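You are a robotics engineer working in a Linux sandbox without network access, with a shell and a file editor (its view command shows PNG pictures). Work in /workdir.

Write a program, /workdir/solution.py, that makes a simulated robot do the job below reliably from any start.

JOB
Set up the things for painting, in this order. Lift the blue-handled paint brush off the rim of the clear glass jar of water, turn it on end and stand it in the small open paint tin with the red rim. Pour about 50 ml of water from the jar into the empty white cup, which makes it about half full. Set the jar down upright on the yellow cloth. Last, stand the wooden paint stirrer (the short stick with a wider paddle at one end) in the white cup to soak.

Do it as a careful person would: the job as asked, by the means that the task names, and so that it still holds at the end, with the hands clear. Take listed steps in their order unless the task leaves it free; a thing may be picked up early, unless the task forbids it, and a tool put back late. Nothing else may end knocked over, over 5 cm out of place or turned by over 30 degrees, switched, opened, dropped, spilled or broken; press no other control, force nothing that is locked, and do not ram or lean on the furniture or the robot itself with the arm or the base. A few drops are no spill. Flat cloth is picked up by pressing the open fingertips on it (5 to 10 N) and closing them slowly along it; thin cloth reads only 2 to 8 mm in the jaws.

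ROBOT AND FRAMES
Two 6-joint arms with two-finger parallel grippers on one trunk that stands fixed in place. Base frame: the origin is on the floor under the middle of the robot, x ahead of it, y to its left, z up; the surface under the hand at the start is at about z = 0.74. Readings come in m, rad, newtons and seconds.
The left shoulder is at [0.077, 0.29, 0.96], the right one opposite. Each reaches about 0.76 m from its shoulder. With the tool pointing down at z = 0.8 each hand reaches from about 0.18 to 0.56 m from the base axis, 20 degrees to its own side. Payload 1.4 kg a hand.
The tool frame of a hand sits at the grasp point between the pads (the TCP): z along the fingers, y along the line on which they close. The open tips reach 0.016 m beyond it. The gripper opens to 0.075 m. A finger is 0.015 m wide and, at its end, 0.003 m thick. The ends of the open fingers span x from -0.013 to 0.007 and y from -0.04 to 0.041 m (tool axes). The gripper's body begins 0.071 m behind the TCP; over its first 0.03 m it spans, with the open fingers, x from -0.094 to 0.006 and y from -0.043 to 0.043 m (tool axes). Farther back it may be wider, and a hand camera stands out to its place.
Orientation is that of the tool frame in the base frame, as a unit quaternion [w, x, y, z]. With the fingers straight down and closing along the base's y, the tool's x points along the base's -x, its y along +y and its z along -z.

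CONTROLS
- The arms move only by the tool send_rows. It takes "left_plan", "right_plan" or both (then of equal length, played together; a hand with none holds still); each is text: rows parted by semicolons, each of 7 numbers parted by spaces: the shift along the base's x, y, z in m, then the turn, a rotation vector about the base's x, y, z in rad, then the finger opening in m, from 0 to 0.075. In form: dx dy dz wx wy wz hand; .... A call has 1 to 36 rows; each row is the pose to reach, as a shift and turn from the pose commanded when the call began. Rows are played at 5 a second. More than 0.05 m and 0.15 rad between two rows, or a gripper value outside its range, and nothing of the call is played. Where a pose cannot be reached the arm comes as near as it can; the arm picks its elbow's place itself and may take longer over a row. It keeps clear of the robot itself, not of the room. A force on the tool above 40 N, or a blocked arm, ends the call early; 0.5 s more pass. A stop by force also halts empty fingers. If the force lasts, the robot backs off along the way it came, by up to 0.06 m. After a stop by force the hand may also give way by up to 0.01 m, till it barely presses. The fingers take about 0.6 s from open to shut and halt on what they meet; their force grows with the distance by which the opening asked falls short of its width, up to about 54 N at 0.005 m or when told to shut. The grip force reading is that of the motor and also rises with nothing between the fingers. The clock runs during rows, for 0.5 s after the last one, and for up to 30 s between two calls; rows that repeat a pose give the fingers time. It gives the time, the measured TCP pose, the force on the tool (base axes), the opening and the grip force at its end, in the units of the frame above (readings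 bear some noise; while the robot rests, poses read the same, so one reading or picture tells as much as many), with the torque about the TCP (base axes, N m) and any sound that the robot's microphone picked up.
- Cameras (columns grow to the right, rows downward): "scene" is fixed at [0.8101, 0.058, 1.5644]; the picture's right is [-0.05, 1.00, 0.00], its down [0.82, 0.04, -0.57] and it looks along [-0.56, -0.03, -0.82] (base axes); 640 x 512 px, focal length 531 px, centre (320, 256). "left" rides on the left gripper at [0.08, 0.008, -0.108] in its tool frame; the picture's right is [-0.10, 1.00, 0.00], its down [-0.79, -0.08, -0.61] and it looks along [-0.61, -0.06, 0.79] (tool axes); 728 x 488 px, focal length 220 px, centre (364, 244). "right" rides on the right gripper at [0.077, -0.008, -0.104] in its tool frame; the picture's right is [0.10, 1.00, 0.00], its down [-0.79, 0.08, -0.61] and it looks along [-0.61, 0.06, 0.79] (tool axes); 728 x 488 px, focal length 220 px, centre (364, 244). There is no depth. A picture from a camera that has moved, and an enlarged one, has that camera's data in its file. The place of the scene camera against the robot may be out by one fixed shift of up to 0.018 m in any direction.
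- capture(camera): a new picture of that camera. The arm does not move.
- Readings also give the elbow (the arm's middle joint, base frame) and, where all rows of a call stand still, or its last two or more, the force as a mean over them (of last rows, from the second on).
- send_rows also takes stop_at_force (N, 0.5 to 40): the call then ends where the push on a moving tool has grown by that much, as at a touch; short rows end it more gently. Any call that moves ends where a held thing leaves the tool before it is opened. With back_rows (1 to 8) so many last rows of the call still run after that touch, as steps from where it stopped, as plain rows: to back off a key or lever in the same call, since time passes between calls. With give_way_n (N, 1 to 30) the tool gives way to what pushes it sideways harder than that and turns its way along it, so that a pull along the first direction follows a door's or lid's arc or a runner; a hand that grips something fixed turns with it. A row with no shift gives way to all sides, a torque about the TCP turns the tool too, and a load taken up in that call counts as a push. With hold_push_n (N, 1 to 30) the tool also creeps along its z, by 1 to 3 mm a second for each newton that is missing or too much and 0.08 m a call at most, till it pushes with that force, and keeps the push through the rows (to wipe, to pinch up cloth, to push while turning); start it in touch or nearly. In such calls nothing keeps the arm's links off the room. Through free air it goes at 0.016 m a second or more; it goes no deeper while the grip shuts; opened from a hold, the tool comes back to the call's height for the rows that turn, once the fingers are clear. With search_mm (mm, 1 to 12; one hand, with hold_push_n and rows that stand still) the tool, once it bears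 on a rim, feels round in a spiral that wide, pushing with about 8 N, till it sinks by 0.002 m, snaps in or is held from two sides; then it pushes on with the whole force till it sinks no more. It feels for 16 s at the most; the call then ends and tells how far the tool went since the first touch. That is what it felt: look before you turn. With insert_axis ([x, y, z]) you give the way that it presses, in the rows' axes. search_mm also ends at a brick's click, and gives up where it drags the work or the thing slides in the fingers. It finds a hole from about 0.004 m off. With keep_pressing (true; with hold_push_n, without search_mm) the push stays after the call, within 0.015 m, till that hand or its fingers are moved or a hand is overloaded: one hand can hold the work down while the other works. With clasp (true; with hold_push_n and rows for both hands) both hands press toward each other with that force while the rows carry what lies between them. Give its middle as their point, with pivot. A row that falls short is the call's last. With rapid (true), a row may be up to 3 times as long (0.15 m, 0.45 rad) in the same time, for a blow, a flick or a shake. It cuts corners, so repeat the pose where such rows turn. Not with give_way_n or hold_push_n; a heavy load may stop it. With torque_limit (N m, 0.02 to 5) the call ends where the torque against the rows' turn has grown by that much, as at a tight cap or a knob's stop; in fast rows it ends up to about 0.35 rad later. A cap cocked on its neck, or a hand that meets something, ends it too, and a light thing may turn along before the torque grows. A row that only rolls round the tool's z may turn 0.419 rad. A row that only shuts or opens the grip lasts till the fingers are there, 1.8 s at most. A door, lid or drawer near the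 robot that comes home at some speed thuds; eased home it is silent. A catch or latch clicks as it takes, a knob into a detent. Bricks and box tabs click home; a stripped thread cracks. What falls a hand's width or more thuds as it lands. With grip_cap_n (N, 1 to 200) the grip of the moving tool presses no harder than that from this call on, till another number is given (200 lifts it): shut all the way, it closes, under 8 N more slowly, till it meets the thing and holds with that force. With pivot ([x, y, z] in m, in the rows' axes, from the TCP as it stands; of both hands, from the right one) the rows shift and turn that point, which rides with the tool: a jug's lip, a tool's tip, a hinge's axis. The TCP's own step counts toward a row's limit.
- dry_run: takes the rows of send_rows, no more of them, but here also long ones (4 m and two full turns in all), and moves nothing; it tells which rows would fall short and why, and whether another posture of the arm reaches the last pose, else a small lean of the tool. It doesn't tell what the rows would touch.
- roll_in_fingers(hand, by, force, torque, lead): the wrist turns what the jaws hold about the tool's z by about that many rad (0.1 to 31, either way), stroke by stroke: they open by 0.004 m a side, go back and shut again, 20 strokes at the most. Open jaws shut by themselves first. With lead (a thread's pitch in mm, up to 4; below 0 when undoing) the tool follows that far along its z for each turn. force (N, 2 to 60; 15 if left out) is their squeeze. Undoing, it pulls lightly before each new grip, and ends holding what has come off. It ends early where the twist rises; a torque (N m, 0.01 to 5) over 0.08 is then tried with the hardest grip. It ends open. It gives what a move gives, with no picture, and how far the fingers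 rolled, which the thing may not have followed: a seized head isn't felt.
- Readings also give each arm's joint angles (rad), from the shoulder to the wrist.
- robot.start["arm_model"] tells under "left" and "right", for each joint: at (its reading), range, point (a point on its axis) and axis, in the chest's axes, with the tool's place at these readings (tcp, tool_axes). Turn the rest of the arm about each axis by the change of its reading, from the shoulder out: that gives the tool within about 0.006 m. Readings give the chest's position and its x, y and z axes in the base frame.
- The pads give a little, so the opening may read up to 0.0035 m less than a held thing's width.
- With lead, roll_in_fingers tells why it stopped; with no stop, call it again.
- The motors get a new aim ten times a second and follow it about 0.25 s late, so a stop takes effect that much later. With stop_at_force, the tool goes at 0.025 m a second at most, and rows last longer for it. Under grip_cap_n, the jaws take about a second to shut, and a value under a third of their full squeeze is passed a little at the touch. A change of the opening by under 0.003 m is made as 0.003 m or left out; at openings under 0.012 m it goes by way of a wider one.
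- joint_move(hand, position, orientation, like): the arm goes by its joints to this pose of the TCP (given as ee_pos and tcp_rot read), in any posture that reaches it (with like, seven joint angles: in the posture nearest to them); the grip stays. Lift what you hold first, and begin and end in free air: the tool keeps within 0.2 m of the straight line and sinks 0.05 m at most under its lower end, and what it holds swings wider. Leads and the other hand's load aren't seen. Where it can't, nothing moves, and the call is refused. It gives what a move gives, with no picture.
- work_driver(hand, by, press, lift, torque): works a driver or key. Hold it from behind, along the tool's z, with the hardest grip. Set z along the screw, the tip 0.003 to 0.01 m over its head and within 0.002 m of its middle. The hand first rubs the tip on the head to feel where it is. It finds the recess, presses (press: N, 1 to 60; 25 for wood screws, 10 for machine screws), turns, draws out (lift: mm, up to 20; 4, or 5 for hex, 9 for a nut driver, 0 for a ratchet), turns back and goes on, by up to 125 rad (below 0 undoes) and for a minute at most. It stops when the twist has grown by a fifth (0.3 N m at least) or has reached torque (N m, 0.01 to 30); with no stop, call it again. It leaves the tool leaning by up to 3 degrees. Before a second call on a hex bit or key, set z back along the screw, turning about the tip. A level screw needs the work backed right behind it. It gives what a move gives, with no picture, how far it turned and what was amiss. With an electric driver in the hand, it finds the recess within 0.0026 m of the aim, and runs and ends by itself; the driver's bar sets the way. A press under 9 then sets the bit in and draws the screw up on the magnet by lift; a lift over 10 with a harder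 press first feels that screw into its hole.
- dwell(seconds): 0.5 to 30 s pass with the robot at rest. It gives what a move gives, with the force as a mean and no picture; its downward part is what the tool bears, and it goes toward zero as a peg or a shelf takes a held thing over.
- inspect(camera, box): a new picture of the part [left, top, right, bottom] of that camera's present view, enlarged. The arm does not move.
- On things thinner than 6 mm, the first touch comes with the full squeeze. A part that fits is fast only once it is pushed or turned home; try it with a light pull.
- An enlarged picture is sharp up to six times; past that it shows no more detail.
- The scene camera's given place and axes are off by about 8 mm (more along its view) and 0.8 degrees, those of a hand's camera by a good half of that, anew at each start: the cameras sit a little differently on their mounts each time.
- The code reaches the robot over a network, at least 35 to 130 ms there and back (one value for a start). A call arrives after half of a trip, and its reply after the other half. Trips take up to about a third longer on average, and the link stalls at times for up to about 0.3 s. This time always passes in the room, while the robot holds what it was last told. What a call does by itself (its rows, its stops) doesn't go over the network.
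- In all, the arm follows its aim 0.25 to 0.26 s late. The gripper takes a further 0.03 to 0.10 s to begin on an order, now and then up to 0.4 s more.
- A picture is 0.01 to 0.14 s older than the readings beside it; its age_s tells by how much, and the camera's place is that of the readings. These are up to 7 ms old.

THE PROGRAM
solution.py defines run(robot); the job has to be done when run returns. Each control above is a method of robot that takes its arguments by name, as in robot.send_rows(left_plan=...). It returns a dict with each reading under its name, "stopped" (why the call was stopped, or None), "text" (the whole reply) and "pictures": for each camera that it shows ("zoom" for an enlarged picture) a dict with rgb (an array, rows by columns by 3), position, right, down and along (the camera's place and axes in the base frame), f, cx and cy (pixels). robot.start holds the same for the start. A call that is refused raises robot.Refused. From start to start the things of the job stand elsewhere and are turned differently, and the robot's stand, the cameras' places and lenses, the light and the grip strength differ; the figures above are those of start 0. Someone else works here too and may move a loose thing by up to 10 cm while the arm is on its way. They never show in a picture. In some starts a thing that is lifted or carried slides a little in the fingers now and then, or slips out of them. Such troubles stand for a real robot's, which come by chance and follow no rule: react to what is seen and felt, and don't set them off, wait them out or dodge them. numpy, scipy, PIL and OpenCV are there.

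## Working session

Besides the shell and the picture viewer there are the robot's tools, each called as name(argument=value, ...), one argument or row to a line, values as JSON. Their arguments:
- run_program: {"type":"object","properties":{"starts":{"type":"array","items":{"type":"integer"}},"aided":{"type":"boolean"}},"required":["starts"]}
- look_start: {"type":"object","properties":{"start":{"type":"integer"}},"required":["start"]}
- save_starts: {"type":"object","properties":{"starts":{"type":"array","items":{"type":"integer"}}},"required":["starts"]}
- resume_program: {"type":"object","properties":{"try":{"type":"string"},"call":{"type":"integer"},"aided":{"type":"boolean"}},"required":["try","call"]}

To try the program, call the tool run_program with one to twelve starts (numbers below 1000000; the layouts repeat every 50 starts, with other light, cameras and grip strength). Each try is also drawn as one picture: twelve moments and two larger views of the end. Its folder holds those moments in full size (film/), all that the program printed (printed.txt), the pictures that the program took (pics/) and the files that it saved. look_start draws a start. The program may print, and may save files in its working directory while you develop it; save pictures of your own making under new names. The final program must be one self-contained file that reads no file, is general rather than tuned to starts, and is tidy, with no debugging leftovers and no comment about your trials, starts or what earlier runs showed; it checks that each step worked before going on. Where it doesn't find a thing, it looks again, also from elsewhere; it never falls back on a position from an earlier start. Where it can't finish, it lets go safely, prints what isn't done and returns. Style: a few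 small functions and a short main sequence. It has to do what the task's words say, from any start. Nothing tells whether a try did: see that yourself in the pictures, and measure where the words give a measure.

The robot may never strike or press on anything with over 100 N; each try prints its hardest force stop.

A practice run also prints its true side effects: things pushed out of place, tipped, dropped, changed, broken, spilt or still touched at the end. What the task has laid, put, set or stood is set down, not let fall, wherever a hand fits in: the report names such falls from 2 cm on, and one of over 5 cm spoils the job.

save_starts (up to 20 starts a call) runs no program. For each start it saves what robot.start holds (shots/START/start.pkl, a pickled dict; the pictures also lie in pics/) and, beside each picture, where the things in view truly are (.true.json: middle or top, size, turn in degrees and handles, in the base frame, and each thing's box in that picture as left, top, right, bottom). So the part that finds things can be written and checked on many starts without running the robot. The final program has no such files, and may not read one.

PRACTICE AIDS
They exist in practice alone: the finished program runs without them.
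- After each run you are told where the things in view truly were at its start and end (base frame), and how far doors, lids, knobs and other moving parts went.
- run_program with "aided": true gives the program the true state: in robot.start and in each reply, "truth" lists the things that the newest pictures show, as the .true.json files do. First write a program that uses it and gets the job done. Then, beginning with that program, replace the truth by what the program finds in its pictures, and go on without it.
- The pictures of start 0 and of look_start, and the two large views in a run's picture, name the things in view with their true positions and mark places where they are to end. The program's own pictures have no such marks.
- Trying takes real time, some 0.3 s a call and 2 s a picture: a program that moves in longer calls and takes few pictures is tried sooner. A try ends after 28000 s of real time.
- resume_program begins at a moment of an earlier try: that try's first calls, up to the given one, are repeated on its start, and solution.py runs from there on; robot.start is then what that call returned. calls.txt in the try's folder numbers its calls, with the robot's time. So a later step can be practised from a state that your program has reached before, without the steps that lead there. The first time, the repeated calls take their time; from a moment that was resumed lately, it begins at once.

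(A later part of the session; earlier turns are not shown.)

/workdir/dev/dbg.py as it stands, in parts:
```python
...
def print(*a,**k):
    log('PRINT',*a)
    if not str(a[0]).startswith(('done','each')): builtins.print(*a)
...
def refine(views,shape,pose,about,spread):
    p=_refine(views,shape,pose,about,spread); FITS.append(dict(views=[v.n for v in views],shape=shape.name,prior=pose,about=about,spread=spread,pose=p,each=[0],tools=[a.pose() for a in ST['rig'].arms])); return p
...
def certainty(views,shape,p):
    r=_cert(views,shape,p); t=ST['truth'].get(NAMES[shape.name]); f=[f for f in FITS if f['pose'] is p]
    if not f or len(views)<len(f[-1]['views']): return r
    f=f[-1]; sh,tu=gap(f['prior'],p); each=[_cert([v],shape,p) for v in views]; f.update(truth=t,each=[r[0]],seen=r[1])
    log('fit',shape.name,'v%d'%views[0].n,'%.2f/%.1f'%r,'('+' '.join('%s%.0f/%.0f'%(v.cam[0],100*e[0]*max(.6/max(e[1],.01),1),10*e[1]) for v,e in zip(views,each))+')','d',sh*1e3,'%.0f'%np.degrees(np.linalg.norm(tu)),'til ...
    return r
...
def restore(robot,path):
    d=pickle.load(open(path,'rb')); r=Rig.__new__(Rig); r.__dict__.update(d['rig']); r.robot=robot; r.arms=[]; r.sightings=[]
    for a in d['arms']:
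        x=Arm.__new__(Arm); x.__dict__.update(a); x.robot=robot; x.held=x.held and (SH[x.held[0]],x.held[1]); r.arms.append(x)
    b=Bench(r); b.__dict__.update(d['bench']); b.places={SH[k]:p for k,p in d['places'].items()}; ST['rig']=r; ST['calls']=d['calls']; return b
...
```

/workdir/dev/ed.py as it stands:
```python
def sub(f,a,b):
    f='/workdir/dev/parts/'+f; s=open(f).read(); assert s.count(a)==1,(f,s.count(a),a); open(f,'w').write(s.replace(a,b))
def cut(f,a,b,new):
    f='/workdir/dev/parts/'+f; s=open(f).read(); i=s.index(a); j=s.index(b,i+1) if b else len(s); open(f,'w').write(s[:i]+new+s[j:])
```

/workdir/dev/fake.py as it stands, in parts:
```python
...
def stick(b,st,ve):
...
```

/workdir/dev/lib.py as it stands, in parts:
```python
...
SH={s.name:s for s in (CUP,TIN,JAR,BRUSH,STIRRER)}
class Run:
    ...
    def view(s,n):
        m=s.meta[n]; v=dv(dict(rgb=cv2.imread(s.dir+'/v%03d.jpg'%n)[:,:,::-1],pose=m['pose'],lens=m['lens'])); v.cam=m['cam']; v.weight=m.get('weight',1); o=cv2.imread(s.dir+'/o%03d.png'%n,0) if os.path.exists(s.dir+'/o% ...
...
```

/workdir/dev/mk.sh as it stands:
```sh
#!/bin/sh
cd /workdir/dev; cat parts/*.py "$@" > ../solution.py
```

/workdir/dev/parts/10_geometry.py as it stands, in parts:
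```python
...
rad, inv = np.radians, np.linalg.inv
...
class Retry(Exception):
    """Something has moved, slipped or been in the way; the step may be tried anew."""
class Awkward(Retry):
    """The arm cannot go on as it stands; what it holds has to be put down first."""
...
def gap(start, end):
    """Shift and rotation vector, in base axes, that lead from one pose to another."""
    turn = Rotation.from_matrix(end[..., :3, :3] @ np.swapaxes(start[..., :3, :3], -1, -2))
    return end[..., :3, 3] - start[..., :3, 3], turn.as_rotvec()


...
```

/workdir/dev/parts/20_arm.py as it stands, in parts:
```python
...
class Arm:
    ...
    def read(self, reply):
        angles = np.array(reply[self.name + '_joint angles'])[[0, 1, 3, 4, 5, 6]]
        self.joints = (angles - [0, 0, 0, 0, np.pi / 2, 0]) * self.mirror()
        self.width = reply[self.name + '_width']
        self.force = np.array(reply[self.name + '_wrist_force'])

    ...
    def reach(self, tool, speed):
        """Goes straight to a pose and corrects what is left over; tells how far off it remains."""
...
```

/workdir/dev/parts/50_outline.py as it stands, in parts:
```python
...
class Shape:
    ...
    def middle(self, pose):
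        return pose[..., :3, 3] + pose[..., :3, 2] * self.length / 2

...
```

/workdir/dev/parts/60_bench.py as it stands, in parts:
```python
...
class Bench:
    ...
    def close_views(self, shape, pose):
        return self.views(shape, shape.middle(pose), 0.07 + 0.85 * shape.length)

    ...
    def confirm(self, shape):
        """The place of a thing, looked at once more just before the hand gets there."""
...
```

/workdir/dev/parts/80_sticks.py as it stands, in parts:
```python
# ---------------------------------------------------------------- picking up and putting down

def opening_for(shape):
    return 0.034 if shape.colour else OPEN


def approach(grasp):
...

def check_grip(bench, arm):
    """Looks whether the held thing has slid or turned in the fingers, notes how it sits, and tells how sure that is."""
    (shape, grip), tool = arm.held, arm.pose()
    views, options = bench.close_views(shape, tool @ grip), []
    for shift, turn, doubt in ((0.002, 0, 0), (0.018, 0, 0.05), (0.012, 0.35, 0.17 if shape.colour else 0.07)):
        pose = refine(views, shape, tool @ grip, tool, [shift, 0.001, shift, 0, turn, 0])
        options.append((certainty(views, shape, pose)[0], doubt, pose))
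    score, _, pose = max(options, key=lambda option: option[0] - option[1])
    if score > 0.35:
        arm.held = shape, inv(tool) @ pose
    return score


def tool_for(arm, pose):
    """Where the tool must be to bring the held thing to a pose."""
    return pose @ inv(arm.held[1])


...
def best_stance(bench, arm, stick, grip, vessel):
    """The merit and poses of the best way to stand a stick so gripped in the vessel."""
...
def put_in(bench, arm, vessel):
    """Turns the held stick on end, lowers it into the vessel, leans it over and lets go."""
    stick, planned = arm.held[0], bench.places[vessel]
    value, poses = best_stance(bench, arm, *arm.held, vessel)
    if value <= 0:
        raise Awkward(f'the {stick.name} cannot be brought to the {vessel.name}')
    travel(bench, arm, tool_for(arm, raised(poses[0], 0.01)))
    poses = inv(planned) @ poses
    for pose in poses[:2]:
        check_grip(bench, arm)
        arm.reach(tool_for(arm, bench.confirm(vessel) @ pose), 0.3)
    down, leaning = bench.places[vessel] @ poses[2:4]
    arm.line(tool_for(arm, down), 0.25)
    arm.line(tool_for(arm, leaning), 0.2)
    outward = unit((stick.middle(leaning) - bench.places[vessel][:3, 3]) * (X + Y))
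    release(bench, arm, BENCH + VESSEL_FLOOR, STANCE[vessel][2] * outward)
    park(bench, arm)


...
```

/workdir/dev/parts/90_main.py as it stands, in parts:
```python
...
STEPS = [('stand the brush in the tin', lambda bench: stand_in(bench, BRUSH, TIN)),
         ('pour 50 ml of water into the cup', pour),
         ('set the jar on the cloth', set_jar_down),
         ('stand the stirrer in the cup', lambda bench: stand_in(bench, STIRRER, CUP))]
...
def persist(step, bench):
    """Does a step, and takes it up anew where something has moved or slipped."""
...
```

View /workdir/dev/m0.png

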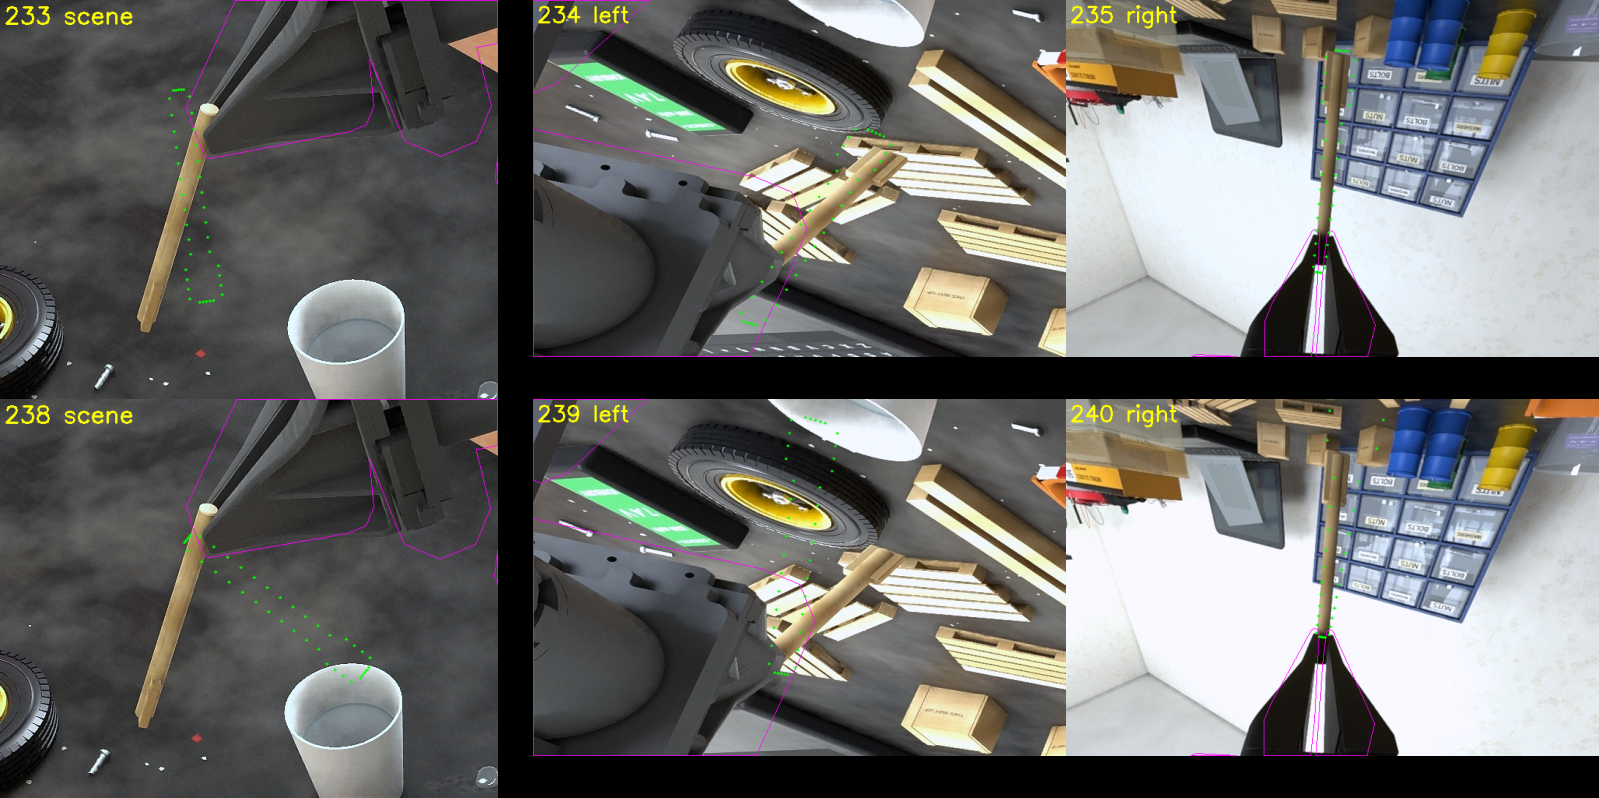

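```bash
cd /workdir/dev && cat > w40.py <<'EOF'
exec(open('/workdir/dev/lib.py').read())
import sys
rows=[]
for d in sorted(glob.glob('/workdir/runs/03[3-8]_start*'))[int(sys.argv[1])::2]:
    if not os.path.exists(d+'/dbg.pkl'): continue
    R=Run(os.path.basename(d))
    for f in R.fits:
        if f['shape'] in('brush','stirrer') and list(f['spread'])==[0.002,0.001,0.002,0,0,0] and f.get('truth'):
            sh=SH[f['shape']]; views=[R.view(n) for n in f['views']]; tool=f['about']; out=[]
            for shift,turn in ((0.002,0),(0.018,0),(0.012,0.35),(0.024,0.9)):
                p=refine(views,sh,f['prior'],tool,[shift,0.001,shift,0,turn,0]); s,seen=certainty(views,sh,p)
                out.append((s,seen,np.linalg.norm(sh.middle(p)-f['truth']['centre'])*1e3,np.degrees(np.linalg.norm(gap(f['prior'],p)[1]))))
            print(os.path.basename(d),f['shape'],f['views'][0],' | '.join('%.2f/%.1f e%.0f t%.0f'%o for o in out),flush=True)
EOF
(timeout 560 python w40.py 0 > w40_0.txt 2>&1 &) ; timeout 560 python w40.py 1 > w40_1.txt 2>&1; sleep 5; wc -l w40_?.txt; tail -3 w40_0.txt
```

```text
   75 w40_0.txt
   74 w40_1.txt
  149 total
038_start117 brush 100 0.59/1.4 e7 t0 | 0.58/1.5 e8 t0 | 0.60/1.4 e10 t2 | 0.60/1.4 e9 t2
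038_start117 stirrer 180 0.64/2.0 e5 t0 | 0.64/2.1 e6 t0 | 0.65/2.1 e5 t1 | 0.65/2.1 e5 t2
038_start117 stirrer 185 0.61/2.1 e5 t0 | 0.61/2.1 e5 t0 | 0.62/2.1 e5 t0 | 0.61/2.1 e5 t0
```

```bash
cd /workdir/dev && cat w40_?.txt | python -c "
import sys,re
n=0
for l in sys.stdin:
    v=[tuple(map(float,m)) for m in re.findall(r'(-?[\d.]+)/([\d.]+) e(\d+) t(\d+)',l)]
    if len(v)<4: print(l); continue
    n+=1
    if v[0][0]<0.55 or max(x[0] for x in v)>v[0][0]+0.08 or v[0][2]>12: print(l,end='')
print(n)
"
```

```text
034_start75 stirrer 172 0.51/1.6 e3 t0 | 0.51/1.6 e3 t0 | 0.51/1.7 e6 t3 | 0.56/1.5 e2 t3
034_start77 stirrer 170 0.36/2.1 e8 t0 | 0.38/2.5 e5 t0 | 0.58/2.2 e3 t8 | 0.62/2.0 e2 t14
034_start79 stirrer 182 0.26/1.6 e6 t0 | 0.39/1.6 e9 t0 | 0.34/1.6 e7 t10 | 0.25/2.5 e42 t43
034_start79 stirrer 188 0.45/1.6 e9 t0 | 0.45/1.6 e6 t0 | 0.39/1.6 e7 t8 | 0.27/2.4 e43 t43
036_start51 stirrer 226 0.52/2.0 e11 t0 | 0.46/2.0 e19 t0 | 0.53/2.0 e11 t0 | 0.47/2.0 e20 t0
036_start51 stirrer 231 0.53/2.1 e10 t0 | 0.53/2.1 e10 t0 | 0.52/2.1 e10 t0 | 0.44/2.0 e18 t0
036_start86 stirrer 179 0.49/2.1 e4 t0 | 0.48/2.0 e9 t0 | 0.50/2.1 e4 t3 | 0.50/2.0 e8 t1
036_start86 stirrer 184 0.53/2.1 e3 t0 | 0.53/2.1 e3 t0 | 0.56/2.1 e4 t2 | 0.56/2.1 e4 t2
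037_start53 brush 95 0.06/0.8 e21 t0 | 0.11/1.1 e8 t0 | 0.79/0.9 e14 t22 | 0.69/0.9 e17 t26
038_start113 brush 92 0.72/0.9 e13 t0 | 0.72/0.9 e13 t0 | 0.81/1.0 e13 t6 | 0.81/1.0 e13 t7
038_start113 brush 96 0.73/0.9 e13 t0 | 0.73/0.9 e13 t0 | 0.81/1.0 e13 t6 | 0.81/1.0 e14 t6
038_start113 stirrer 176 0.68/1.8 e13 t0 | 0.68/1.9 e13 t0 | 0.69/1.8 e13 t2 | 0.69/1.9 e14 t1
038_start113 stirrer 181 0.68/1.8 e13 t0 | 0.68/1.8 e13 t0 | 0.65/2.0 e14 t4 | 0.63/2.0 e14 t5
038_start117 brush 94 0.57/1.2 e4 t0 | 0.60/1.1 e7 t0 | 0.75/1.2 e8 t5 | 0.30/1.8 e46 t35
034_start76 brush 86 0.66/1.5 e12 t0 | 0.65/1.5 e17 t0 | 0.75/1.6 e14 t4 | 0.59/1.9 e22 t6
034_start76 brush 92 0.72/1.5 e14 t0 | 0.71/1.5 e15 t0 | 0.74/1.5 e15 t3 | 0.70/1.6 e16 t9
034_start76 stirrer 239 0.54/1.8 e11 t0 | 0.52/1.8 e12 t0 | 0.52/1.8 e12 t3 | 0.52/1.8 e12 t2
034_start76 stirrer 245 0.56/1.8 e13 t0 | 0.56/1.8 e13 t0 | 0.55/1.8 e13 t1 | 0.55/1.8 e13 t1
034_start80 brush 86 0.50/1.7 e7 t0 | 0.49/1.7 e7 t0 | 0.55/1.8 e11 t6 | 0.55/1.8 e11 t6
034_start80 brush 92 0.50/1.7 e6 t0 | 0.52/1.7 e8 t0 | 0.50/1.8 e11 t6 | 0.49/1.8 e9 t6
034_start80 stirrer 172 0.52/2.1 e7 t0 | 0.52/2.1 e7 t0 | 0.49/2.2 e7 t2 | 0.50/2.2 e10 t2
034_start80 stirrer 177 0.49/2.1 e8 t0 | 0.50/2.1 e8 t0 | 0.48/2.2 e12 t2 | 0.42/2.5 e29 t4
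035_start82 stirrer 177 0.70/1.9 e13 t0 | 0.69/2.0 e13 t0 | 0.69/2.0 e14 t0 | 0.68/1.9 e16 t1
035_start84 brush 86 0.13/0.9 e30 t0 | 0.13/1.2 e19 t0 | 0.70/1.0 e7 t16 | 0.53/1.3 e12 t26
035_start86 brush 102 0.74/1.0 e5 t0 | 0.70/1.0 e6 t0 | 0.79/1.1 e8 t4 | 0.83/1.0 e8 t3
035_start86 brush 106 0.69/1.0 e5 t0 | 0.66/1.0 e6 t0 | 0.76/1.0 e7 t5 | 0.78/1.0 e6 t4
036_start50 brush 92 0.54/1.6 e10 t0 | 0.59/1.7 e15 t0 | 0.57/1.7 e10 t6 | 0.51/1.8 e12 t7
036_start50 brush 98 0.52/1.6 e10 t0 | 0.58/1.8 e20 t0 | 0.54/1.8 e13 t7 | 0.55/1.8 e13 t6
036_start52 stirrer 170 0.86/1.1 e10 t0 | 0.86/1.1 e10 t0 | 0.95/1.1 e9 t2 | 0.94/1.1 e9 t2
038_start110 stirrer 233 0.12/2.1 e34 t0 | 0.15/2.6 e19 t0 | 0.21/2.3 e17 t21 | 0.45/2.4 e7 t41
038_start110 stirrer 238 0.13/2.0 e37 t0 | 0.16/2.3 e36 t0 | 0.21/2.4 e47 t15 | 0.44/2.3 e6 t41
038_start114 stirrer 200 0.53/2.1 e3 t0 | 0.52/2.1 e3 t0 | 0.54/2.2 e3 t1 | 0.53/2.2 e3 t1
038_start114 stirrer 205 0.54/2.1 e2 t0 | 0.54/2.1 e2 t0 | 0.56/2.1 e2 t1 | 0.56/2.1 e2 t1
149
```

```bash
cd /workdir/dev && cp -r parts parts_bak5 && python - <<'EOF'
from ed import *
sub('80_sticks.py','''# ---------------------------------------------------------------- picking up and putting down

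''','''# ---------------------------------------------------------------- picking up and putting down

RECOGNISED = 0.33       # the score from which a held thing counts as seen


''')
sub('80_sticks.py','''    views, options = bench.close_views(shape, tool @ grip), []
    for shift, turn, doubt in ((0.002, 0, 0), (0.018, 0, 0.05), (0.012, 0.35, 0.17 if shape.colour else 0.07)):
''','''    views, options = bench.close_views(shape, tool @ grip), []
    turns = [(0.012, 0.35, 0.15), (0.024, 0.9, 0.2)] if shape.colour else [(0.012, 0.35, 0.07)]
    for shift, turn, doubt in [(0.002, 0, 0), (0.018, 0, 0.05)] + turns:
''')
sub('80_sticks.py','''    if score > 0.35:
        arm.held = shape, inv(tool) @ pose''','''    if score >= RECOGNISED:
        arm.held = shape, inv(tool) @ pose''')
sub('80_sticks.py','''    stick, planned = arm.held[0], bench.places[vessel]
    value, poses = best_stance(bench, arm, *arm.held, vessel)
''','''    (stick, grip), planned = arm.held, bench.places[vessel]
    value, poses = best_stance(bench, arm, stick, grip, vessel)
''')
sub('80_sticks.py','''        check_grip(bench, arm)
        arm.reach(tool_for(arm, bench.confirm(vessel) @ pose), 0.3)
''','''        if check_grip(bench, arm) < RECOGNISED:
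            raise Awkward(f'the {stick.name} does not sit well in the fingers')
        if np.linalg.norm(gap(grip, arm.held[1])[1]) > rad(12):
            raise Retry(f'the {stick.name} has turned in the fingers')
        arm.reach(tool_for(arm, bench.confirm(vessel) @ pose), 0.3)
''')
EOF
cat > x_turn.py <<'EOF'


def experiment(robot):
    b=restore(robot,'/workdir/runs/038_start110/ck325.pkl'); ST['calls']=326; ST['bench']=b
    for a in b.rig.arms: a.read(robot.start)
    persist(STEPS[3][1],b); print('ok')
EOF
./mk.sh dbg.py x_turn.py; sed -n 320,330p /workdir/runs/038_start110/calls.txt | cut -c1-150
```

```text
320 363.8 s send_rows
321 364.8 s send_rows
322 365.8 s send_rows
323 366.8 s send_rows
324 368.6 s send_rows
325 370.4 s send_rows
326 376.3 s send_rows
327 376.4 s inspect
328 376.4 s inspect
329 376.6 s inspect
330 377.9 s inspect
```

resume_program(
  try="038_start110",
  call=326,
  aided=true,
)

```text
start 110: the program ran to its end; ended at 413 s after 38 calls; force stops 0; side effects: none; picture: runs/039_start110/film.png
truly, at the start (base frame, m): paint brush middle [0.406, 0.021, 0.83], turned -90.0 degrees; paint pot middle [0.339, 0.247, 0.763], turned -145.0 degrees; water jar middle [0.405, 0.02, 0.782], turned -90.0 degrees; mixing cup middle [0.421, -0.17, 0.77], turned -34.0 degrees; yellow duster middle [0.623, 0.056, 0.74], its own corners [[0.523, 0.16, 0.741], [0.517, -0.038, 0.741], [0.716, -0.044, 0.742], [0.722, 0.153, 0.741]], 100% lying open; paint stirrer middle [0.362, -0.264, 0.744], turned 152.0 degrees; model skip middle [0.53, -0.095, 0.763], turned 0.0 degrees; spare wheel middle [0.52, -0.345, 0.751], turned -90.0 degrees; stray screw middle [0.48, 0.255, 0.742], turned -35.0 degrees; model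 timber middle [0.585, -0.238, 0.747], turned -85.0 degrees; model timber middle [0.6, -0.26, 0.747], turned -86.0 degrees; model timber middle [0.61, -0.175, 0.747], turned -104.0 degrees; green battery middle [0.53, -0.45, 0.75], turned -86.0 degrees
truly, at the end (base frame, m): paint brush middle [0.348, 0.264, 0.823], turned 61.0 degrees; paint pot middle [0.34, 0.248, 0.763], turned -145.0 degrees; water jar middle [0.617, 0.054, 0.783], turned -154.0 degrees; mixing cup middle [0.421, -0.17, 0.77], turned -34.0 degrees; yellow duster middle [0.623, 0.056, 0.74], its own corners [[0.523, 0.16, 0.741], [0.517, -0.038, 0.741], [0.716, -0.044, 0.742], [0.722, 0.153, 0.741]], 100% lying open; paint stirrer middle [0.429, -0.185, 0.797], turned 121.0 degrees; near cab door middle [0.225, -0.645, 0.899], turned to 0.0 degrees (shut 0.0, open 80.0); far cab door middle [0.399, -0.645, 0.899], turned to 0.0 degrees (shut 0.0, open 80.0); stray screw middle [0.491, -0.281, 0.742], turned 20.0 degrees; stray screw middle [0.48, 0.255, 0.742], turned -35.0 degrees; spare wheel middle [0.52, -0.345, 0.751], turned -90.0 degrees; green battery middle [0.53, -0.45, 0.75], turned -86.0 degrees; spare floor panel middle [0.545, 0.35, 0.744], turned -90.0 degrees; model truck middle [0.312, -0.857, 0.885], turned -90.0 degrees
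truly, parts that move: near cab door turns from 0 (shut) to 80 (open) degrees: 0 at the start, 0 to 0 on the way, 0 at the end; far cab door turns from 0 (shut) to 80 (open) degrees: 0 at the start, 0 to 0 on the way, 0 at the end
the stirrer has turned in the fingers; trying again
ok
```

```bash
cd /workdir/dev && cut -c1-170 /workdir/runs/039_start110/log.txt | head -40; ./mk.sh dbg.py; grep -c experiment ../solution.py; cat sm.py; ls /workdir/runs | sed 's/.*start//' | sort -n | uniq | tr '\n' ' '
```

```text
0 fit cup v0 0.94/2.0 (s94/10 l94/10) d [0.6 0.7 0. ] 0 tilt 0 err [-5.8 -6.1 0. ] 0 0.74
378 travel #329 ('right', ([40.1, 13.9, 143.8, -55.9, 67.3, 9.8])) (4s)
378 fit stirrer v2 0.11/2.2 (s3/8 l13/6 r18/8) d [0.8 -2. 2.3] 0 tilt 15 err [-32.2 10.3 2.7] 115 0.831
378 fit stirrer v2 0.17/2.3 (s11/10 l10/6 r26/7) d [ 3.2 -3.4 -18.1] 0 tilt 15 err [-29.7 9. -17.7] 115 0.831
378 fit stirrer v2 0.22/2.3 (s4/10 l42/6 r41/7) d [36.2 -22. 7.9] 18 tilt 4 err [-13.6 -0.1 10.2] 115 0.831
378 fit stirrer v2 0.47/2.4 (s62/8 l33/8 r36/8) d [67.2 -39.3 1.7] 41 tilt 26 err [-2.5 -6.1 -2. ] 115 0.831
378 PRINT the stirrer has turned in the fingers; trying again
378 fit cup v5 0.94/2.0 (s94/10 l94/10) d [-0.2 -0.2 0. ] 0 tilt 0 err [-6. -6.4 0. ] 0 0.74
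385 travel #335 ('right', ([28.4, 20.9, 91.1, 62.5, 42.2, 82.3])) (7s)
385 fit stirrer v7 0.70/2.2 (s72/8 l78/6 r67/8) d [-0.8 -1. 1.4] 0 tilt 15 err [-6.5 -6.4 -1.6] 74 0.827
385 fit stirrer v7 0.70/2.2 (s72/8 l78/6 r67/8) d [-0.7 -1. 1.3] 0 tilt 15 err [-6.4 -6.3 -1.7] 74 0.827
385 fit stirrer v7 0.73/2.2 (s79/7 l78/6 r66/8) d [-1.1 0.2 2.4] 2 tilt 17 err [-6. -6.6 -1.1] 74 0.827
385 fit stirrer v7 0.72/2.2 (s79/7 l77/6 r65/8) d [-0.9 0.3 2.5] 2 tilt 17 err [-5.8 -6.4 -1. ] 74 0.827
385 fit cup v10 0.94/2.0 (s94/10 l94/10) d [0.1 0.1 0. ] 0 tilt 0 err [-5.8 -6.2 0. ] 0 0.74
389 reach #341 ((0.0012717592316773127), 'right', ([0.5, -1.1, 0.3]), 'w6.6', ([0. , -0.1, 2. ])) (3s)
389 fit stirrer v12 0.69/2.2 (s73/8 l82/6 r63/8) d [-0.1 -1. 0.2] 0 tilt 15 err [-7.1 -7.3 -1.2] 74 0.82
389 fit stirrer v12 0.69/2.2 (s73/8 l82/6 r63/8) d [-0.1 -0.9 0.3] 0 tilt 15 err [-7. -7.3 -1.1] 74 0.82
389 fit stirrer v12 0.69/2.2 (s74/8 l82/6 r62/9) d [-0.3 -1. -0.2] 0 tilt 15 err [-7.1 -7.6 -1.6] 74 0.82
389 fit stirrer v12 0.71/2.2 (s77/8 l82/6 r64/8) d [-0.4 0.4 0.5] 1 tilt 16 err [-6.6 -7.1 -1.2] 74 0.82
389 fit cup v15 0.94/2.0 (s94/10 l94/10) d [-0.1 -0. 0. ] 0 tilt 0 err [-6. -6.2 0. ] 0 0.74
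393 reach #347 ((0.0015709578077228107), 'right', ([-0.9, 0.9, -0.9]), 'w6.6', ([-0.8, 0. , 1.5])) (2s)
403 touch_down #354 (True, ([411.8, -174.3, 741.5]), ([1.6, 0.8, 3.6])) (15s)
404 grip #355 w14.6 (3s)
406 grip #356 w33.7 (2s)
412 fit cup v17 0.93/2.8 (s93/9 l87/10 r99/9) d [-0.4 0.2 0. ] 0 tilt 0 err [-6.4 -6. 0. ] 0 0.74
412 fit stirrer v20 0.92/3.0 (s93/10 l90/10 r91/10) d [-1.5 1.4 2.7] 2 tilt 32 err [-5.9 -7.2 1.6] 59 0.743
412 CHECKPOINT step 364 200MB
412 persist #364 None (101s)
412 PRINT ok
412 end 902s 200MB
1
# compact summary of runs
import sys,re,glob
for r in sys.argv[1:]:
  for d in sorted(glob.glob(f'/workdir/runs/{r}')):
    L=open(d+'/log.txt').read().splitlines(); o=[]
    for i,l in enumerate(L):
        if re.search(r'STOPPED|SOUND|PRINT (?!each|done)',l): o.append(re.sub(r'(\d+\.\d)\d+',r'\1',l.replace('PRINT ',''))[:90])
        m=re.match(r'(\d+) touch_down #(\d+) \((\w+), \(\[([^\]]*)',l)
        if m: o.append('td#%s%s%s'%(m[2],'' if m[3]=='True' else '!',' '+m[4].split()[-1].strip(',')))
    print(d.split('/')[-1],'|'.join(o))
0 1 2 3 4 5 6 7 8 9 16 18 50 51 52 53 54 55 56 57 58 59 60 61 62 63 64 65 66 67 68 69 70 71 72 73 74 75 76 77 78 79 80 81 82 83 84 85 86 87 88 89 110 111 112 113 114 115 116 117 
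```

run_program(
  starts=[100,101,102,103,104,105,106,107],
  aided=true,
)

```text
start 100: the program ran to its end; ended at 344 s after 298 calls; force stops 0; side effects: none; picture: runs/040_start100/film.png
truly, at the start (base frame, m): paint brush middle [0.406, 0.071, 0.83], turned -90.0 degrees; paint pot middle [0.415, 0.186, 0.763], turned 24.0 degrees; water jar middle [0.405, 0.07, 0.782], turned -90.0 degrees; mixing cup middle [0.372, -0.047, 0.77], turned 180.0 degrees; yellow duster middle [0.623, 0.106, 0.74], its own corners [[0.523, 0.21, 0.741], [0.517, 0.012, 0.741], [0.716, 0.006, 0.742], [0.722, 0.203, 0.741]], 100% lying open; paint stirrer middle [0.242, -0.168, 0.744], turned -148.0 degrees; model skip middle [0.53, -0.045, 0.763], turned 0.0 degrees; spare wheel middle [0.52, -0.295, 0.751], turned -90.0 degrees; model timber middle [0.585, -0.188, 0.747], turned -85.0 degrees; model timber middle [0.61, -0.125, 0.747], turned -104.0 degrees; model timber middle [0.6, -0.21, 0.747], turned -86.0 degrees; cup of nuts middle [0.655, -0.035, 0.77], turned -90.0 degrees; green battery middle [0.53, -0.4, 0.75], turned -86.0 degrees; spare floor panel middle [0.545, 0.4, 0.744], turned -90.0 degrees; model pallet middle [0.625, -0.305, 0.745], turned -99.0 degrees
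truly, at the end (base frame, m): paint brush middle [0.428, 0.204, 0.823], turned -119.0 degrees; paint pot middle [0.419, 0.189, 0.763], turned 26.0 degrees; water jar middle [0.61, 0.09, 0.783], turned -105.0 degrees; mixing cup middle [0.376, -0.045, 0.77], turned -180.0 degrees; yellow duster middle [0.623, 0.106, 0.74], its own corners [[0.523, 0.21, 0.741], [0.517, 0.012, 0.741], [0.716, 0.006, 0.742], [0.722, 0.203, 0.741]], 100% lying open; paint stirrer middle [0.373, -0.027, 0.798], turned -85.0 degrees; near cab door middle [0.225, -0.595, 0.899], turned to 0.0 degrees (shut 0.0, open 80.0); far cab door middle [0.399, -0.595, 0.899], turned to 0.0 degrees (shut 0.0, open 80.0); model truck middle [0.312, -0.807, 0.885], turned -90.0 degrees; spare wheel middle [0.52, -0.295, 0.751], turned -90.0 degrees; green battery middle [0.53, -0.4, 0.75], turned -86.0 degrees
truly, parts that move: far cab door turns from 0 (shut) to 80 (open) degrees: 0 at the start, 0 to 0 on the way, 0 at the end; near cab door turns from 0 (shut) to 80 (open) degrees: 0 at the start, 0 to 0 on the way, 0 at the end; truck front wheels turns from 0 (shut) to 360 (open) degrees: -0 at the start, -0 to -0 on the way, -0 at the end
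the cup holds about 50 ml

start 101: the program ran to its end; ended at 356 s after 293 calls; force stops 0; side effects: none; picture: runs/040_start101/film.png
truly, at the start (base frame, m): paint brush middle [0.406, 0.071, 0.83], turned -90.0 degrees; paint pot middle [0.327, 0.288, 0.763], turned 4.0 degrees; water jar middle [0.405, 0.07, 0.782], turned -90.0 degrees; mixing cup middle [0.412, -0.012, 0.77], turned 175.0 degrees; yellow duster middle [0.623, 0.106, 0.74], its own corners [[0.523, 0.21, 0.741], [0.517, 0.012, 0.741], [0.716, 0.006, 0.742], [0.722, 0.203, 0.741]], 100% lying open; paint stirrer middle [0.399, -0.241, 0.744], turned 105.0 degrees; model skip middle [0.53, -0.045, 0.763], turned 0.0 degrees; stray screw middle [0.48, 0.305, 0.742], turned -35.0 degrees; spare wheel middle [0.52, -0.295, 0.751], turned -90.0 degrees; model timber middle [0.585, -0.188, 0.747], turned -85.0 degrees; model timber middle [0.61, -0.125, 0.747], turned -104.0 degrees; model timber middle [0.6, -0.21, 0.747], turned -86.0 degrees; spare floor panel middle [0.545, 0.4, 0.744], turned -90.0 degrees; cup of nuts middle [0.655, -0.035, 0.77], turned -90.0 degrees; green battery middle [0.53, -0.4, 0.75], turned -86.0 degrees; stray screw middle [0.464, 0.493, 0.742], turned -111.0 degrees
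truly, at the end (base frame, m): paint brush middle [0.335, 0.305, 0.823], turned -108.0 degrees; paint pot middle [0.328, 0.29, 0.763], turned 4.0 degrees; water jar middle [0.609, 0.106, 0.783], turned 0.0 degrees; mixing cup middle [0.412, -0.012, 0.77], turned 175.0 degrees; yellow duster middle [0.623, 0.106, 0.74], its own corners [[0.523, 0.21, 0.741], [0.517, 0.012, 0.741], [0.716, 0.006, 0.742], [0.722, 0.203, 0.741]], 100% lying open; paint stirrer middle [0.409, 0.005, 0.797], turned -79.0 degrees; near cab door middle [0.225, -0.595, 0.899], turned to 0.0 degrees (shut 0.0, open 80.0); far cab door middle [0.399, -0.595, 0.899], turned to 0.0 degrees (shut 0.0, open 80.0); stray screw middle [0.48, 0.305, 0.742], turned -35.0 degrees; model truck middle [0.312, -0.807, 0.885], turned -90.0 degrees; stray screw middle [0.491, -0.231, 0.742], turned 20.0 degrees; truck front wheels middle [0.312, -0.615, 0.783], turned to -0.0 degrees (shut 0.0, open 360.0); spare wheel middle [0.52, -0.295, 0.751], turned -90.0 degrees; stray screw middle [0.464, 0.493, 0.742], turned -111.0 degrees; green battery middle [0.53, -0.4, 0.75], turned -86.0 degrees; spare floor panel middle [0.545, 0.4, 0.744], turned -90.0 degrees
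truly, parts that move: near cab door turns from 0 (shut) to 80 (open) degrees: 0 at the start, 0 to 0 on the way, 0 at the end; far cab door turns from 0 (shut) to 80 (open) degrees: 0 at the start, 0 to 0 on the way, 0 at the end; truck front wheels turns from 0 (shut) to 360 (open) degrees: -0 at the start, -0 to -0 on the way, -0 at the end; charger start button slides from 0 (shut) to 2 (open) mm: -0 at the start, -0 to -0 on the way, -0 at the end
the cup holds about 58 ml

start 102: the program ran to its end; ended at 428 s after 368 calls; force stops 0; side effects: none; picture: runs/040_start102/film.png
truly, at the start (base frame, m): paint brush middle [0.356, 0.071, 0.83], turned -90.0 degrees; paint pot middle [0.353, 0.179, 0.763], turned -60.0 degrees; water jar middle [0.355, 0.07, 0.782], turned -90.0 degrees; mixing cup middle [0.366, -0.015, 0.77], turned -69.0 degrees; yellow duster middle [0.573, 0.106, 0.74], its own corners [[0.473, 0.21, 0.741], [0.467, 0.012, 0.741], [0.666, 0.006, 0.742], [0.672, 0.203, 0.741]], 100% lying open; paint stirrer middle [0.218, -0.166, 0.744], turned -62.0 degrees; stray screw middle [0.432, -0.107, 0.742], turned -106.0 degrees; model skip middle [0.48, -0.045, 0.763], turned 0.0 degrees; model timber middle [0.535, -0.188, 0.747], turned -85.0 degrees; model timber middle [0.56, -0.125, 0.747], turned -104.0 degrees; spare floor panel middle [0.495, 0.4, 0.744], turned -90.0 degrees; spare wheel middle [0.47, -0.295, 0.751], turned -90.0 degrees; model timber middle [0.55, -0.21, 0.747], turned -86.0 degrees; cup of nuts middle [0.605, -0.035, 0.77], turned -90.0 degrees
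truly, at the end (base frame, m): paint brush middle [0.355, 0.162, 0.823], turned -74.0 degrees; paint pot middle [0.352, 0.178, 0.763], turned -61.0 degrees; water jar middle [0.534, 0.08, 0.783], turned -173.0 degrees; mixing cup middle [0.319, -0.086, 0.77], turned -69.0 degrees; yellow duster middle [0.573, 0.106, 0.74], its own corners [[0.473, 0.21, 0.741], [0.467, 0.012, 0.741], [0.666, 0.006, 0.742], [0.672, 0.203, 0.741]], 100% lying open; paint stirrer middle [0.313, -0.07, 0.797], turned -68.0 degrees; far cab door middle [0.349, -0.595, 0.899], turned to 0.0 degrees (shut 0.0, open 80.0); spare wheel middle [0.47, -0.295, 0.751], turned -90.0 degrees; model truck middle [0.262, -0.807, 0.885], turned -90.0 degrees; green battery middle [0.48, -0.4, 0.75], turned -86.0 degrees; spare floor panel middle [0.495, 0.4, 0.744], turned -90.0 degrees; stray screw middle [0.432, -0.107, 0.742], turned -106.0 degrees
truly, parts that move: far cab door turns from 0 (shut) to 80 (open) degrees: 0 at the start, 0 to 0 on the way, 0 at the end; near cab door turns from 0 (shut) to 80 (open) degrees: 0 at the start, 0 to 0 on the way, 0 at the end; truck front wheels turns from 0 (shut) to 360 (open) degrees: -0 at the start, -0 to -0 on the way, -0 at the end
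the jar has slipped out of the fingers; trying again
the cup is not where it was; trying again
the cup holds about 54 ml
the stirrer had to be laid where it is easier to take; trying again

start 103: the program ran to its end; ended at 390 s after 330 calls; force stops 0; side effects: none; picture: runs/040_start103/film.png
truly, at the start (base frame, m): paint brush middle [0.406, 0.071, 0.83], turned -90.0 degrees; paint pot middle [0.412, 0.245, 0.763], turned -86.0 degrees; water jar middle [0.405, 0.07, 0.782], turned -90.0 degrees; mixing cup middle [0.401, -0.033, 0.77], turned 71.0 degrees; yellow duster middle [0.623, 0.106, 0.74], its own corners [[0.523, 0.21, 0.741], [0.517, 0.012, 0.741], [0.716, 0.006, 0.742], [0.722, 0.203, 0.741]], 100% lying open; paint stirrer middle [0.278, -0.077, 0.744], turned -8.0 degrees; model skip middle [0.53, -0.045, 0.763], turned 0.0 degrees; stray screw middle [0.491, -0.231, 0.742], turned 20.0 degrees; model timber middle [0.585, -0.188, 0.747], turned -85.0 degrees; spare floor panel middle [0.545, 0.4, 0.744], turned -90.0 degrees; spare wheel middle [0.52, -0.295, 0.751], turned -90.0 degrees; model timber middle [0.61, -0.125, 0.747], turned -104.0 degrees
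truly, at the end (base frame, m): paint brush middle [0.418, 0.261, 0.823], turned -105.0 degrees; paint pot middle [0.413, 0.246, 0.763], turned -84.0 degrees; water jar middle [0.59, 0.094, 0.783], turned -60.0 degrees; mixing cup middle [0.402, -0.031, 0.77], turned 70.0 degrees; yellow duster middle [0.623, 0.106, 0.74], its own corners [[0.523, 0.21, 0.741], [0.517, 0.012, 0.741], [0.716, 0.006, 0.742], [0.722, 0.203, 0.741]], 100% lying open; paint stirrer middle [0.419, -0.033, 0.797], turned 172.0 degrees; near cab door middle [0.225, -0.595, 0.899], turned to 0.0 degrees (shut 0.0, open 80.0); far cab door middle [0.399, -0.595, 0.899], turned to 0.0 degrees (shut 0.0, open 80.0); model truck middle [0.312, -0.807, 0.885], turned -90.0 degrees; stray screw middle [0.491, -0.231, 0.742], turned 20.0 degrees; spare wheel middle [0.52, -0.295, 0.751], turned -90.0 degrees; green battery middle [0.53, -0.4, 0.75], turned -86.0 degrees; spare floor panel middle [0.545, 0.4, 0.744], turned -90.0 degrees
truly, parts that move: far cab door turns from 0 (shut) to 80 (open) degrees: 0 at the start, 0 to 0 on the way, 0 at the end; near cab door turns from 0 (shut) to 80 (open) degrees: 0 at the start, 0 to 0 on the way, 0 at the end; truck front wheels turns from 0 (shut) to 360 (open) degrees: -0 at the start, -0 to -0 on the way, -0 at the end
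the cup holds about 56 ml
the stirrer had to be laid where it is easier to take; trying again

start 104: the program ran to its end; ended at 348 s after 308 calls; force stops 0; side effects: none; picture: runs/040_start104/film.png
truly, at the start (base frame, m): paint brush middle [0.406, 0.121, 0.83], turned -90.0 degrees; paint pot middle [0.29, 0.252, 0.763], turned 41.0 degrees; water jar middle [0.405, 0.12, 0.782], turned -90.0 degrees; mixing cup middle [0.423, -0.064, 0.77], turned -130.0 degrees; yellow duster middle [0.623, 0.156, 0.74], its own corners [[0.523, 0.26, 0.741], [0.517, 0.062, 0.741], [0.716, 0.056, 0.742], [0.722, 0.253, 0.741]], 100% lying open; paint stirrer middle [0.286, -0.115, 0.744], turned -83.0 degrees; stray screw middle [0.482, -0.057, 0.742], turned -106.0 degrees; model skip middle [0.53, 0.005, 0.763], turned 0.0 degrees; spare wheel middle [0.52, -0.245, 0.751], turned -90.0 degrees; model timber middle [0.585, -0.138, 0.747], turned -85.0 degrees; model timber middle [0.6, -0.16, 0.747], turned -86.0 degrees; model timber middle [0.61, -0.075, 0.747], turned -104.0 degrees
truly, at the end (base frame, m): paint brush middle [0.304, 0.236, 0.823], turned 135.0 degrees; paint pot middle [0.292, 0.248, 0.763], turned 41.0 degrees; water jar middle [0.626, 0.155, 0.783], turned -120.0 degrees; mixing cup middle [0.424, -0.064, 0.77], turned -130.0 degrees; yellow duster middle [0.623, 0.156, 0.74], its own corners [[0.523, 0.26, 0.741], [0.517, 0.062, 0.741], [0.716, 0.056, 0.742], [0.722, 0.253, 0.741]], 100% lying open; paint stirrer middle [0.44, -0.07, 0.797], turned 159.0 degrees; near cab door middle [0.225, -0.545, 0.899], turned to 0.0 degrees (shut 0.0, open 80.0); far cab door middle [0.399, -0.545, 0.899], turned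 to 0.0 degrees (shut 0.0, open 80.0); model truck middle [0.312, -0.757, 0.885], turned -90.0 degrees; stray screw middle [0.48, 0.355, 0.742], turned -35.0 degrees; spare wheel middle [0.52, -0.245, 0.751], turned -90.0 degrees; green battery middle [0.53, -0.35, 0.75], turned -86.0 degrees; stray screw middle [0.491, -0.181, 0.742], turned 20.0 degrees
truly, parts that move: far cab door turns from 0 (shut) to 80 (open) degrees: 0 at the start, 0 to 0 on the way, 0 at the end; near cab door turns from 0 (shut) to 80 (open) degrees: 0 at the start, 0 to 0 on the way, 0 at the end; truck front wheels turns from 0 (shut) to 360 (open) degrees: -0 at the start, -0 to -0 on the way, -0 at the end
the cup holds about 57 ml
the stirrer is not where it was; trying again

start 105: the program ran to its end; ended at 346 s after 281 calls; force stops 0; side effects: none; picture: runs/040_start105/film.png
truly, at the start (base frame, m): paint brush middle [0.406, 0.021, 0.83], turned -90.0 degrees; paint pot middle [0.352, 0.266, 0.763], turned -3.0 degrees; water jar middle [0.405, 0.02, 0.782], turned -90.0 degrees; mixing cup middle [0.4, -0.064, 0.77], turned -139.0 degrees; yellow duster middle [0.623, 0.056, 0.74], its own corners [[0.523, 0.16, 0.741], [0.517, -0.038, 0.741], [0.716, -0.044, 0.742], [0.722, 0.153, 0.741]], 100% lying open; paint stirrer middle [0.317, -0.207, 0.744], turned -95.0 degrees; model skip middle [0.53, -0.095, 0.763], turned 0.0 degrees; model timber middle [0.585, -0.238, 0.747], turned -85.0 degrees; spare wheel middle [0.52, -0.345, 0.751], turned -90.0 degrees
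truly, at the end (base frame, m): paint brush middle [0.357, 0.283, 0.823], turned -105.0 degrees; paint pot middle [0.353, 0.267, 0.763], turned -2.0 degrees; water jar middle [0.608, 0.038, 0.783], turned -148.0 degrees; mixing cup middle [0.4, -0.064, 0.77], turned -139.0 degrees; yellow duster middle [0.623, 0.056, 0.74], its own corners [[0.523, 0.16, 0.741], [0.517, -0.038, 0.741], [0.716, -0.044, 0.742], [0.722, 0.153, 0.741]], 100% lying open; paint stirrer middle [0.399, -0.047, 0.797], turned -87.0 degrees; near cab door middle [0.225, -0.645, 0.899], turned to 0.0 degrees (shut 0.0, open 80.0); far cab door middle [0.399, -0.645, 0.899], turned to 0.0 degrees (shut 0.0, open 80.0); spare wheel middle [0.52, -0.345, 0.751], turned -90.0 degrees; spare floor panel middle [0.545, 0.35, 0.744], turned -90.0 degrees; stray screw middle [0.482, -0.157, 0.742], turned -106.0 degrees; green battery middle [0.53, -0.45, 0.75], turned -86.0 degrees
truly, parts that move: far cab door turns from 0 (shut) to 80 (open) degrees: 0 at the start, 0 to 0 on the way, 0 at the end; near cab door turns from 0 (shut) to 80 (open) degrees: 0 at the start, 0 to 0 on the way, 0 at the end
the cup holds about 54 ml

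start 106: the program ran to its end; ended at 347 s after 288 calls; force stops 0; side effects: none; picture: runs/040_start106/film.png
truly, at the start (base frame, m): paint brush middle [0.406, 0.071, 0.83], turned -90.0 degrees; paint pot middle [0.377, 0.262, 0.763], turned -108.0 degrees; water jar middle [0.405, 0.07, 0.782], turned -90.0 degrees; mixing cup middle [0.424, -0.033, 0.77], turned -96.0 degrees; yellow duster middle [0.623, 0.106, 0.74], its own corners [[0.523, 0.21, 0.741], [0.517, 0.012, 0.741], [0.716, 0.006, 0.742], [0.722, 0.203, 0.741]], 100% lying open; paint stirrer middle [0.274, -0.2, 0.744], turned -143.0 degrees; model skip middle [0.53, -0.045, 0.763], turned 0.0 degrees; spare wheel middle [0.52, -0.295, 0.751], turned -90.0 degrees; model timber middle [0.585, -0.188, 0.747], turned -85.0 degrees; model timber middle [0.61, -0.125, 0.747], turned -104.0 degrees; spare floor panel middle [0.545, 0.4, 0.744], turned -90.0 degrees; model timber middle [0.6, -0.21, 0.747], turned -86.0 degrees
truly, at the end (base frame, m): paint brush middle [0.383, 0.278, 0.823], turned -106.0 degrees; paint pot middle [0.377, 0.262, 0.763], turned -108.0 degrees; water jar middle [0.575, 0.08, 0.783], turned -60.0 degrees; mixing cup middle [0.424, -0.033, 0.77], turned -96.0 degrees; yellow duster middle [0.623, 0.106, 0.74], its own corners [[0.523, 0.21, 0.741], [0.517, 0.012, 0.741], [0.716, 0.006, 0.742], [0.722, 0.203, 0.741]], 100% lying open; paint stirrer middle [0.438, -0.042, 0.797], turned 146.0 degrees; near cab door middle [0.225, -0.595, 0.899], turned to 0.0 degrees (shut 0.0, open 80.0); far cab door middle [0.399, -0.595, 0.899], turned to 0.0 degrees (shut 0.0, open 80.0); model truck middle [0.312, -0.807, 0.885], turned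 -90.0 degrees; truck front wheels middle [0.312, -0.615, 0.783], turned to -0.0 degrees (shut 0.0, open 360.0); spare wheel middle [0.52, -0.295, 0.751], turned -90.0 degrees; green battery middle [0.53, -0.4, 0.75], turned -86.0 degrees; spare floor panel middle [0.545, 0.4, 0.744], turned -90.0 degrees
truly, parts that move: near cab door turns from 0 (shut) to 80 (open) degrees: 0 at the start, 0 to 0 on the way, 0 at the end; far cab door turns from 0 (shut) to 80 (open) degrees: 0 at the start, 0 to 0 on the way, 0 at the end; truck front wheels turns from 0 (shut) to 360 (open) degrees: -0 at the start, -0 to -0 on the way, -0 at the end
the cup holds about 54 ml

start 107: the program ran to its end; ended at 360 s after 296 calls; force stops 0; side effects: none; picture: runs/040_start107/film.png
truly, at the start (base frame, m): paint brush middle [0.406, 0.021, 0.83], turned -90.0 degrees; paint pot middle [0.395, 0.218, 0.763], turned 33.0 degrees; water jar middle [0.405, 0.02, 0.782], turned -90.0 degrees; mixing cup middle [0.426, -0.149, 0.77], turned 69.0 degrees; yellow duster middle [0.623, 0.056, 0.74], its own corners [[0.523, 0.16, 0.741], [0.517, -0.038, 0.741], [0.716, -0.044, 0.742], [0.722, 0.153, 0.741]], 100% lying open; paint stirrer middle [0.302, -0.256, 0.744], turned 103.0 degrees; model skip middle [0.53, -0.095, 0.763], turned 0.0 degrees; spare floor panel middle [0.545, 0.35, 0.744], turned -90.0 degrees; spare wheel middle [0.52, -0.345, 0.751], turned -90.0 degrees; model timber middle [0.585, -0.238, 0.747], turned -85.0 degrees; model timber middle [0.61, -0.175, 0.747], turned -104.0 degrees
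truly, at the end (base frame, m): paint brush middle [0.406, 0.229, 0.823], turned -124.0 degrees; paint pot middle [0.396, 0.218, 0.763], turned 33.0 degrees; water jar middle [0.606, 0.057, 0.783], turned -107.0 degrees; mixing cup middle [0.43, -0.138, 0.77], turned 69.0 degrees; yellow duster middle [0.621, 0.055, 0.74], its own corners [[0.521, 0.159, 0.741], [0.516, -0.039, 0.741], [0.715, -0.045, 0.742], [0.72, 0.152, 0.741]], 100% lying open; paint stirrer middle [0.445, -0.148, 0.797], turned 145.0 degrees; near cab door middle [0.225, -0.645, 0.899], turned to 0.0 degrees (shut 0.0, open 80.0); far cab door middle [0.399, -0.645, 0.899], turned to 0.0 degrees (shut 0.0, open 80.0); stray screw middle [0.491, -0.281, 0.742], turned 20.0 degrees; spare wheel middle [0.52, -0.345, 0.751], turned -90.0 degrees; stray screw middle [0.482, -0.157, 0.742], turned -106.0 degrees; spare floor panel middle [0.545, 0.35, 0.744], turned -90.0 degrees; green battery middle [0.53, -0.45, 0.75], turned -86.0 degrees; model truck middle [0.312, -0.857, 0.885], turned -90.0 degrees; truck front wheels middle [0.312, -0.665, 0.783], turned to -0.0 degrees (shut 0.0, open 360.0)
truly, parts that move: near cab door turns from 0 (shut) to 80 (open) degrees: 0 at the start, 0 to 0 on the way, 0 at the end; far cab door turns from 0 (shut) to 80 (open) degrees: 0 at the start, 0 to 0 on the way, 0 at the end; truck front wheels turns from 0 (shut) to 360 (open) degrees: -0 at the start, -0 to -0 on the way, -0 at the end; charger start button slides from 0 (shut) to 2 (open) mm: -0 at the start, -0 to -0 on the way, -0 at the end
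the cup holds about 72 ml
```

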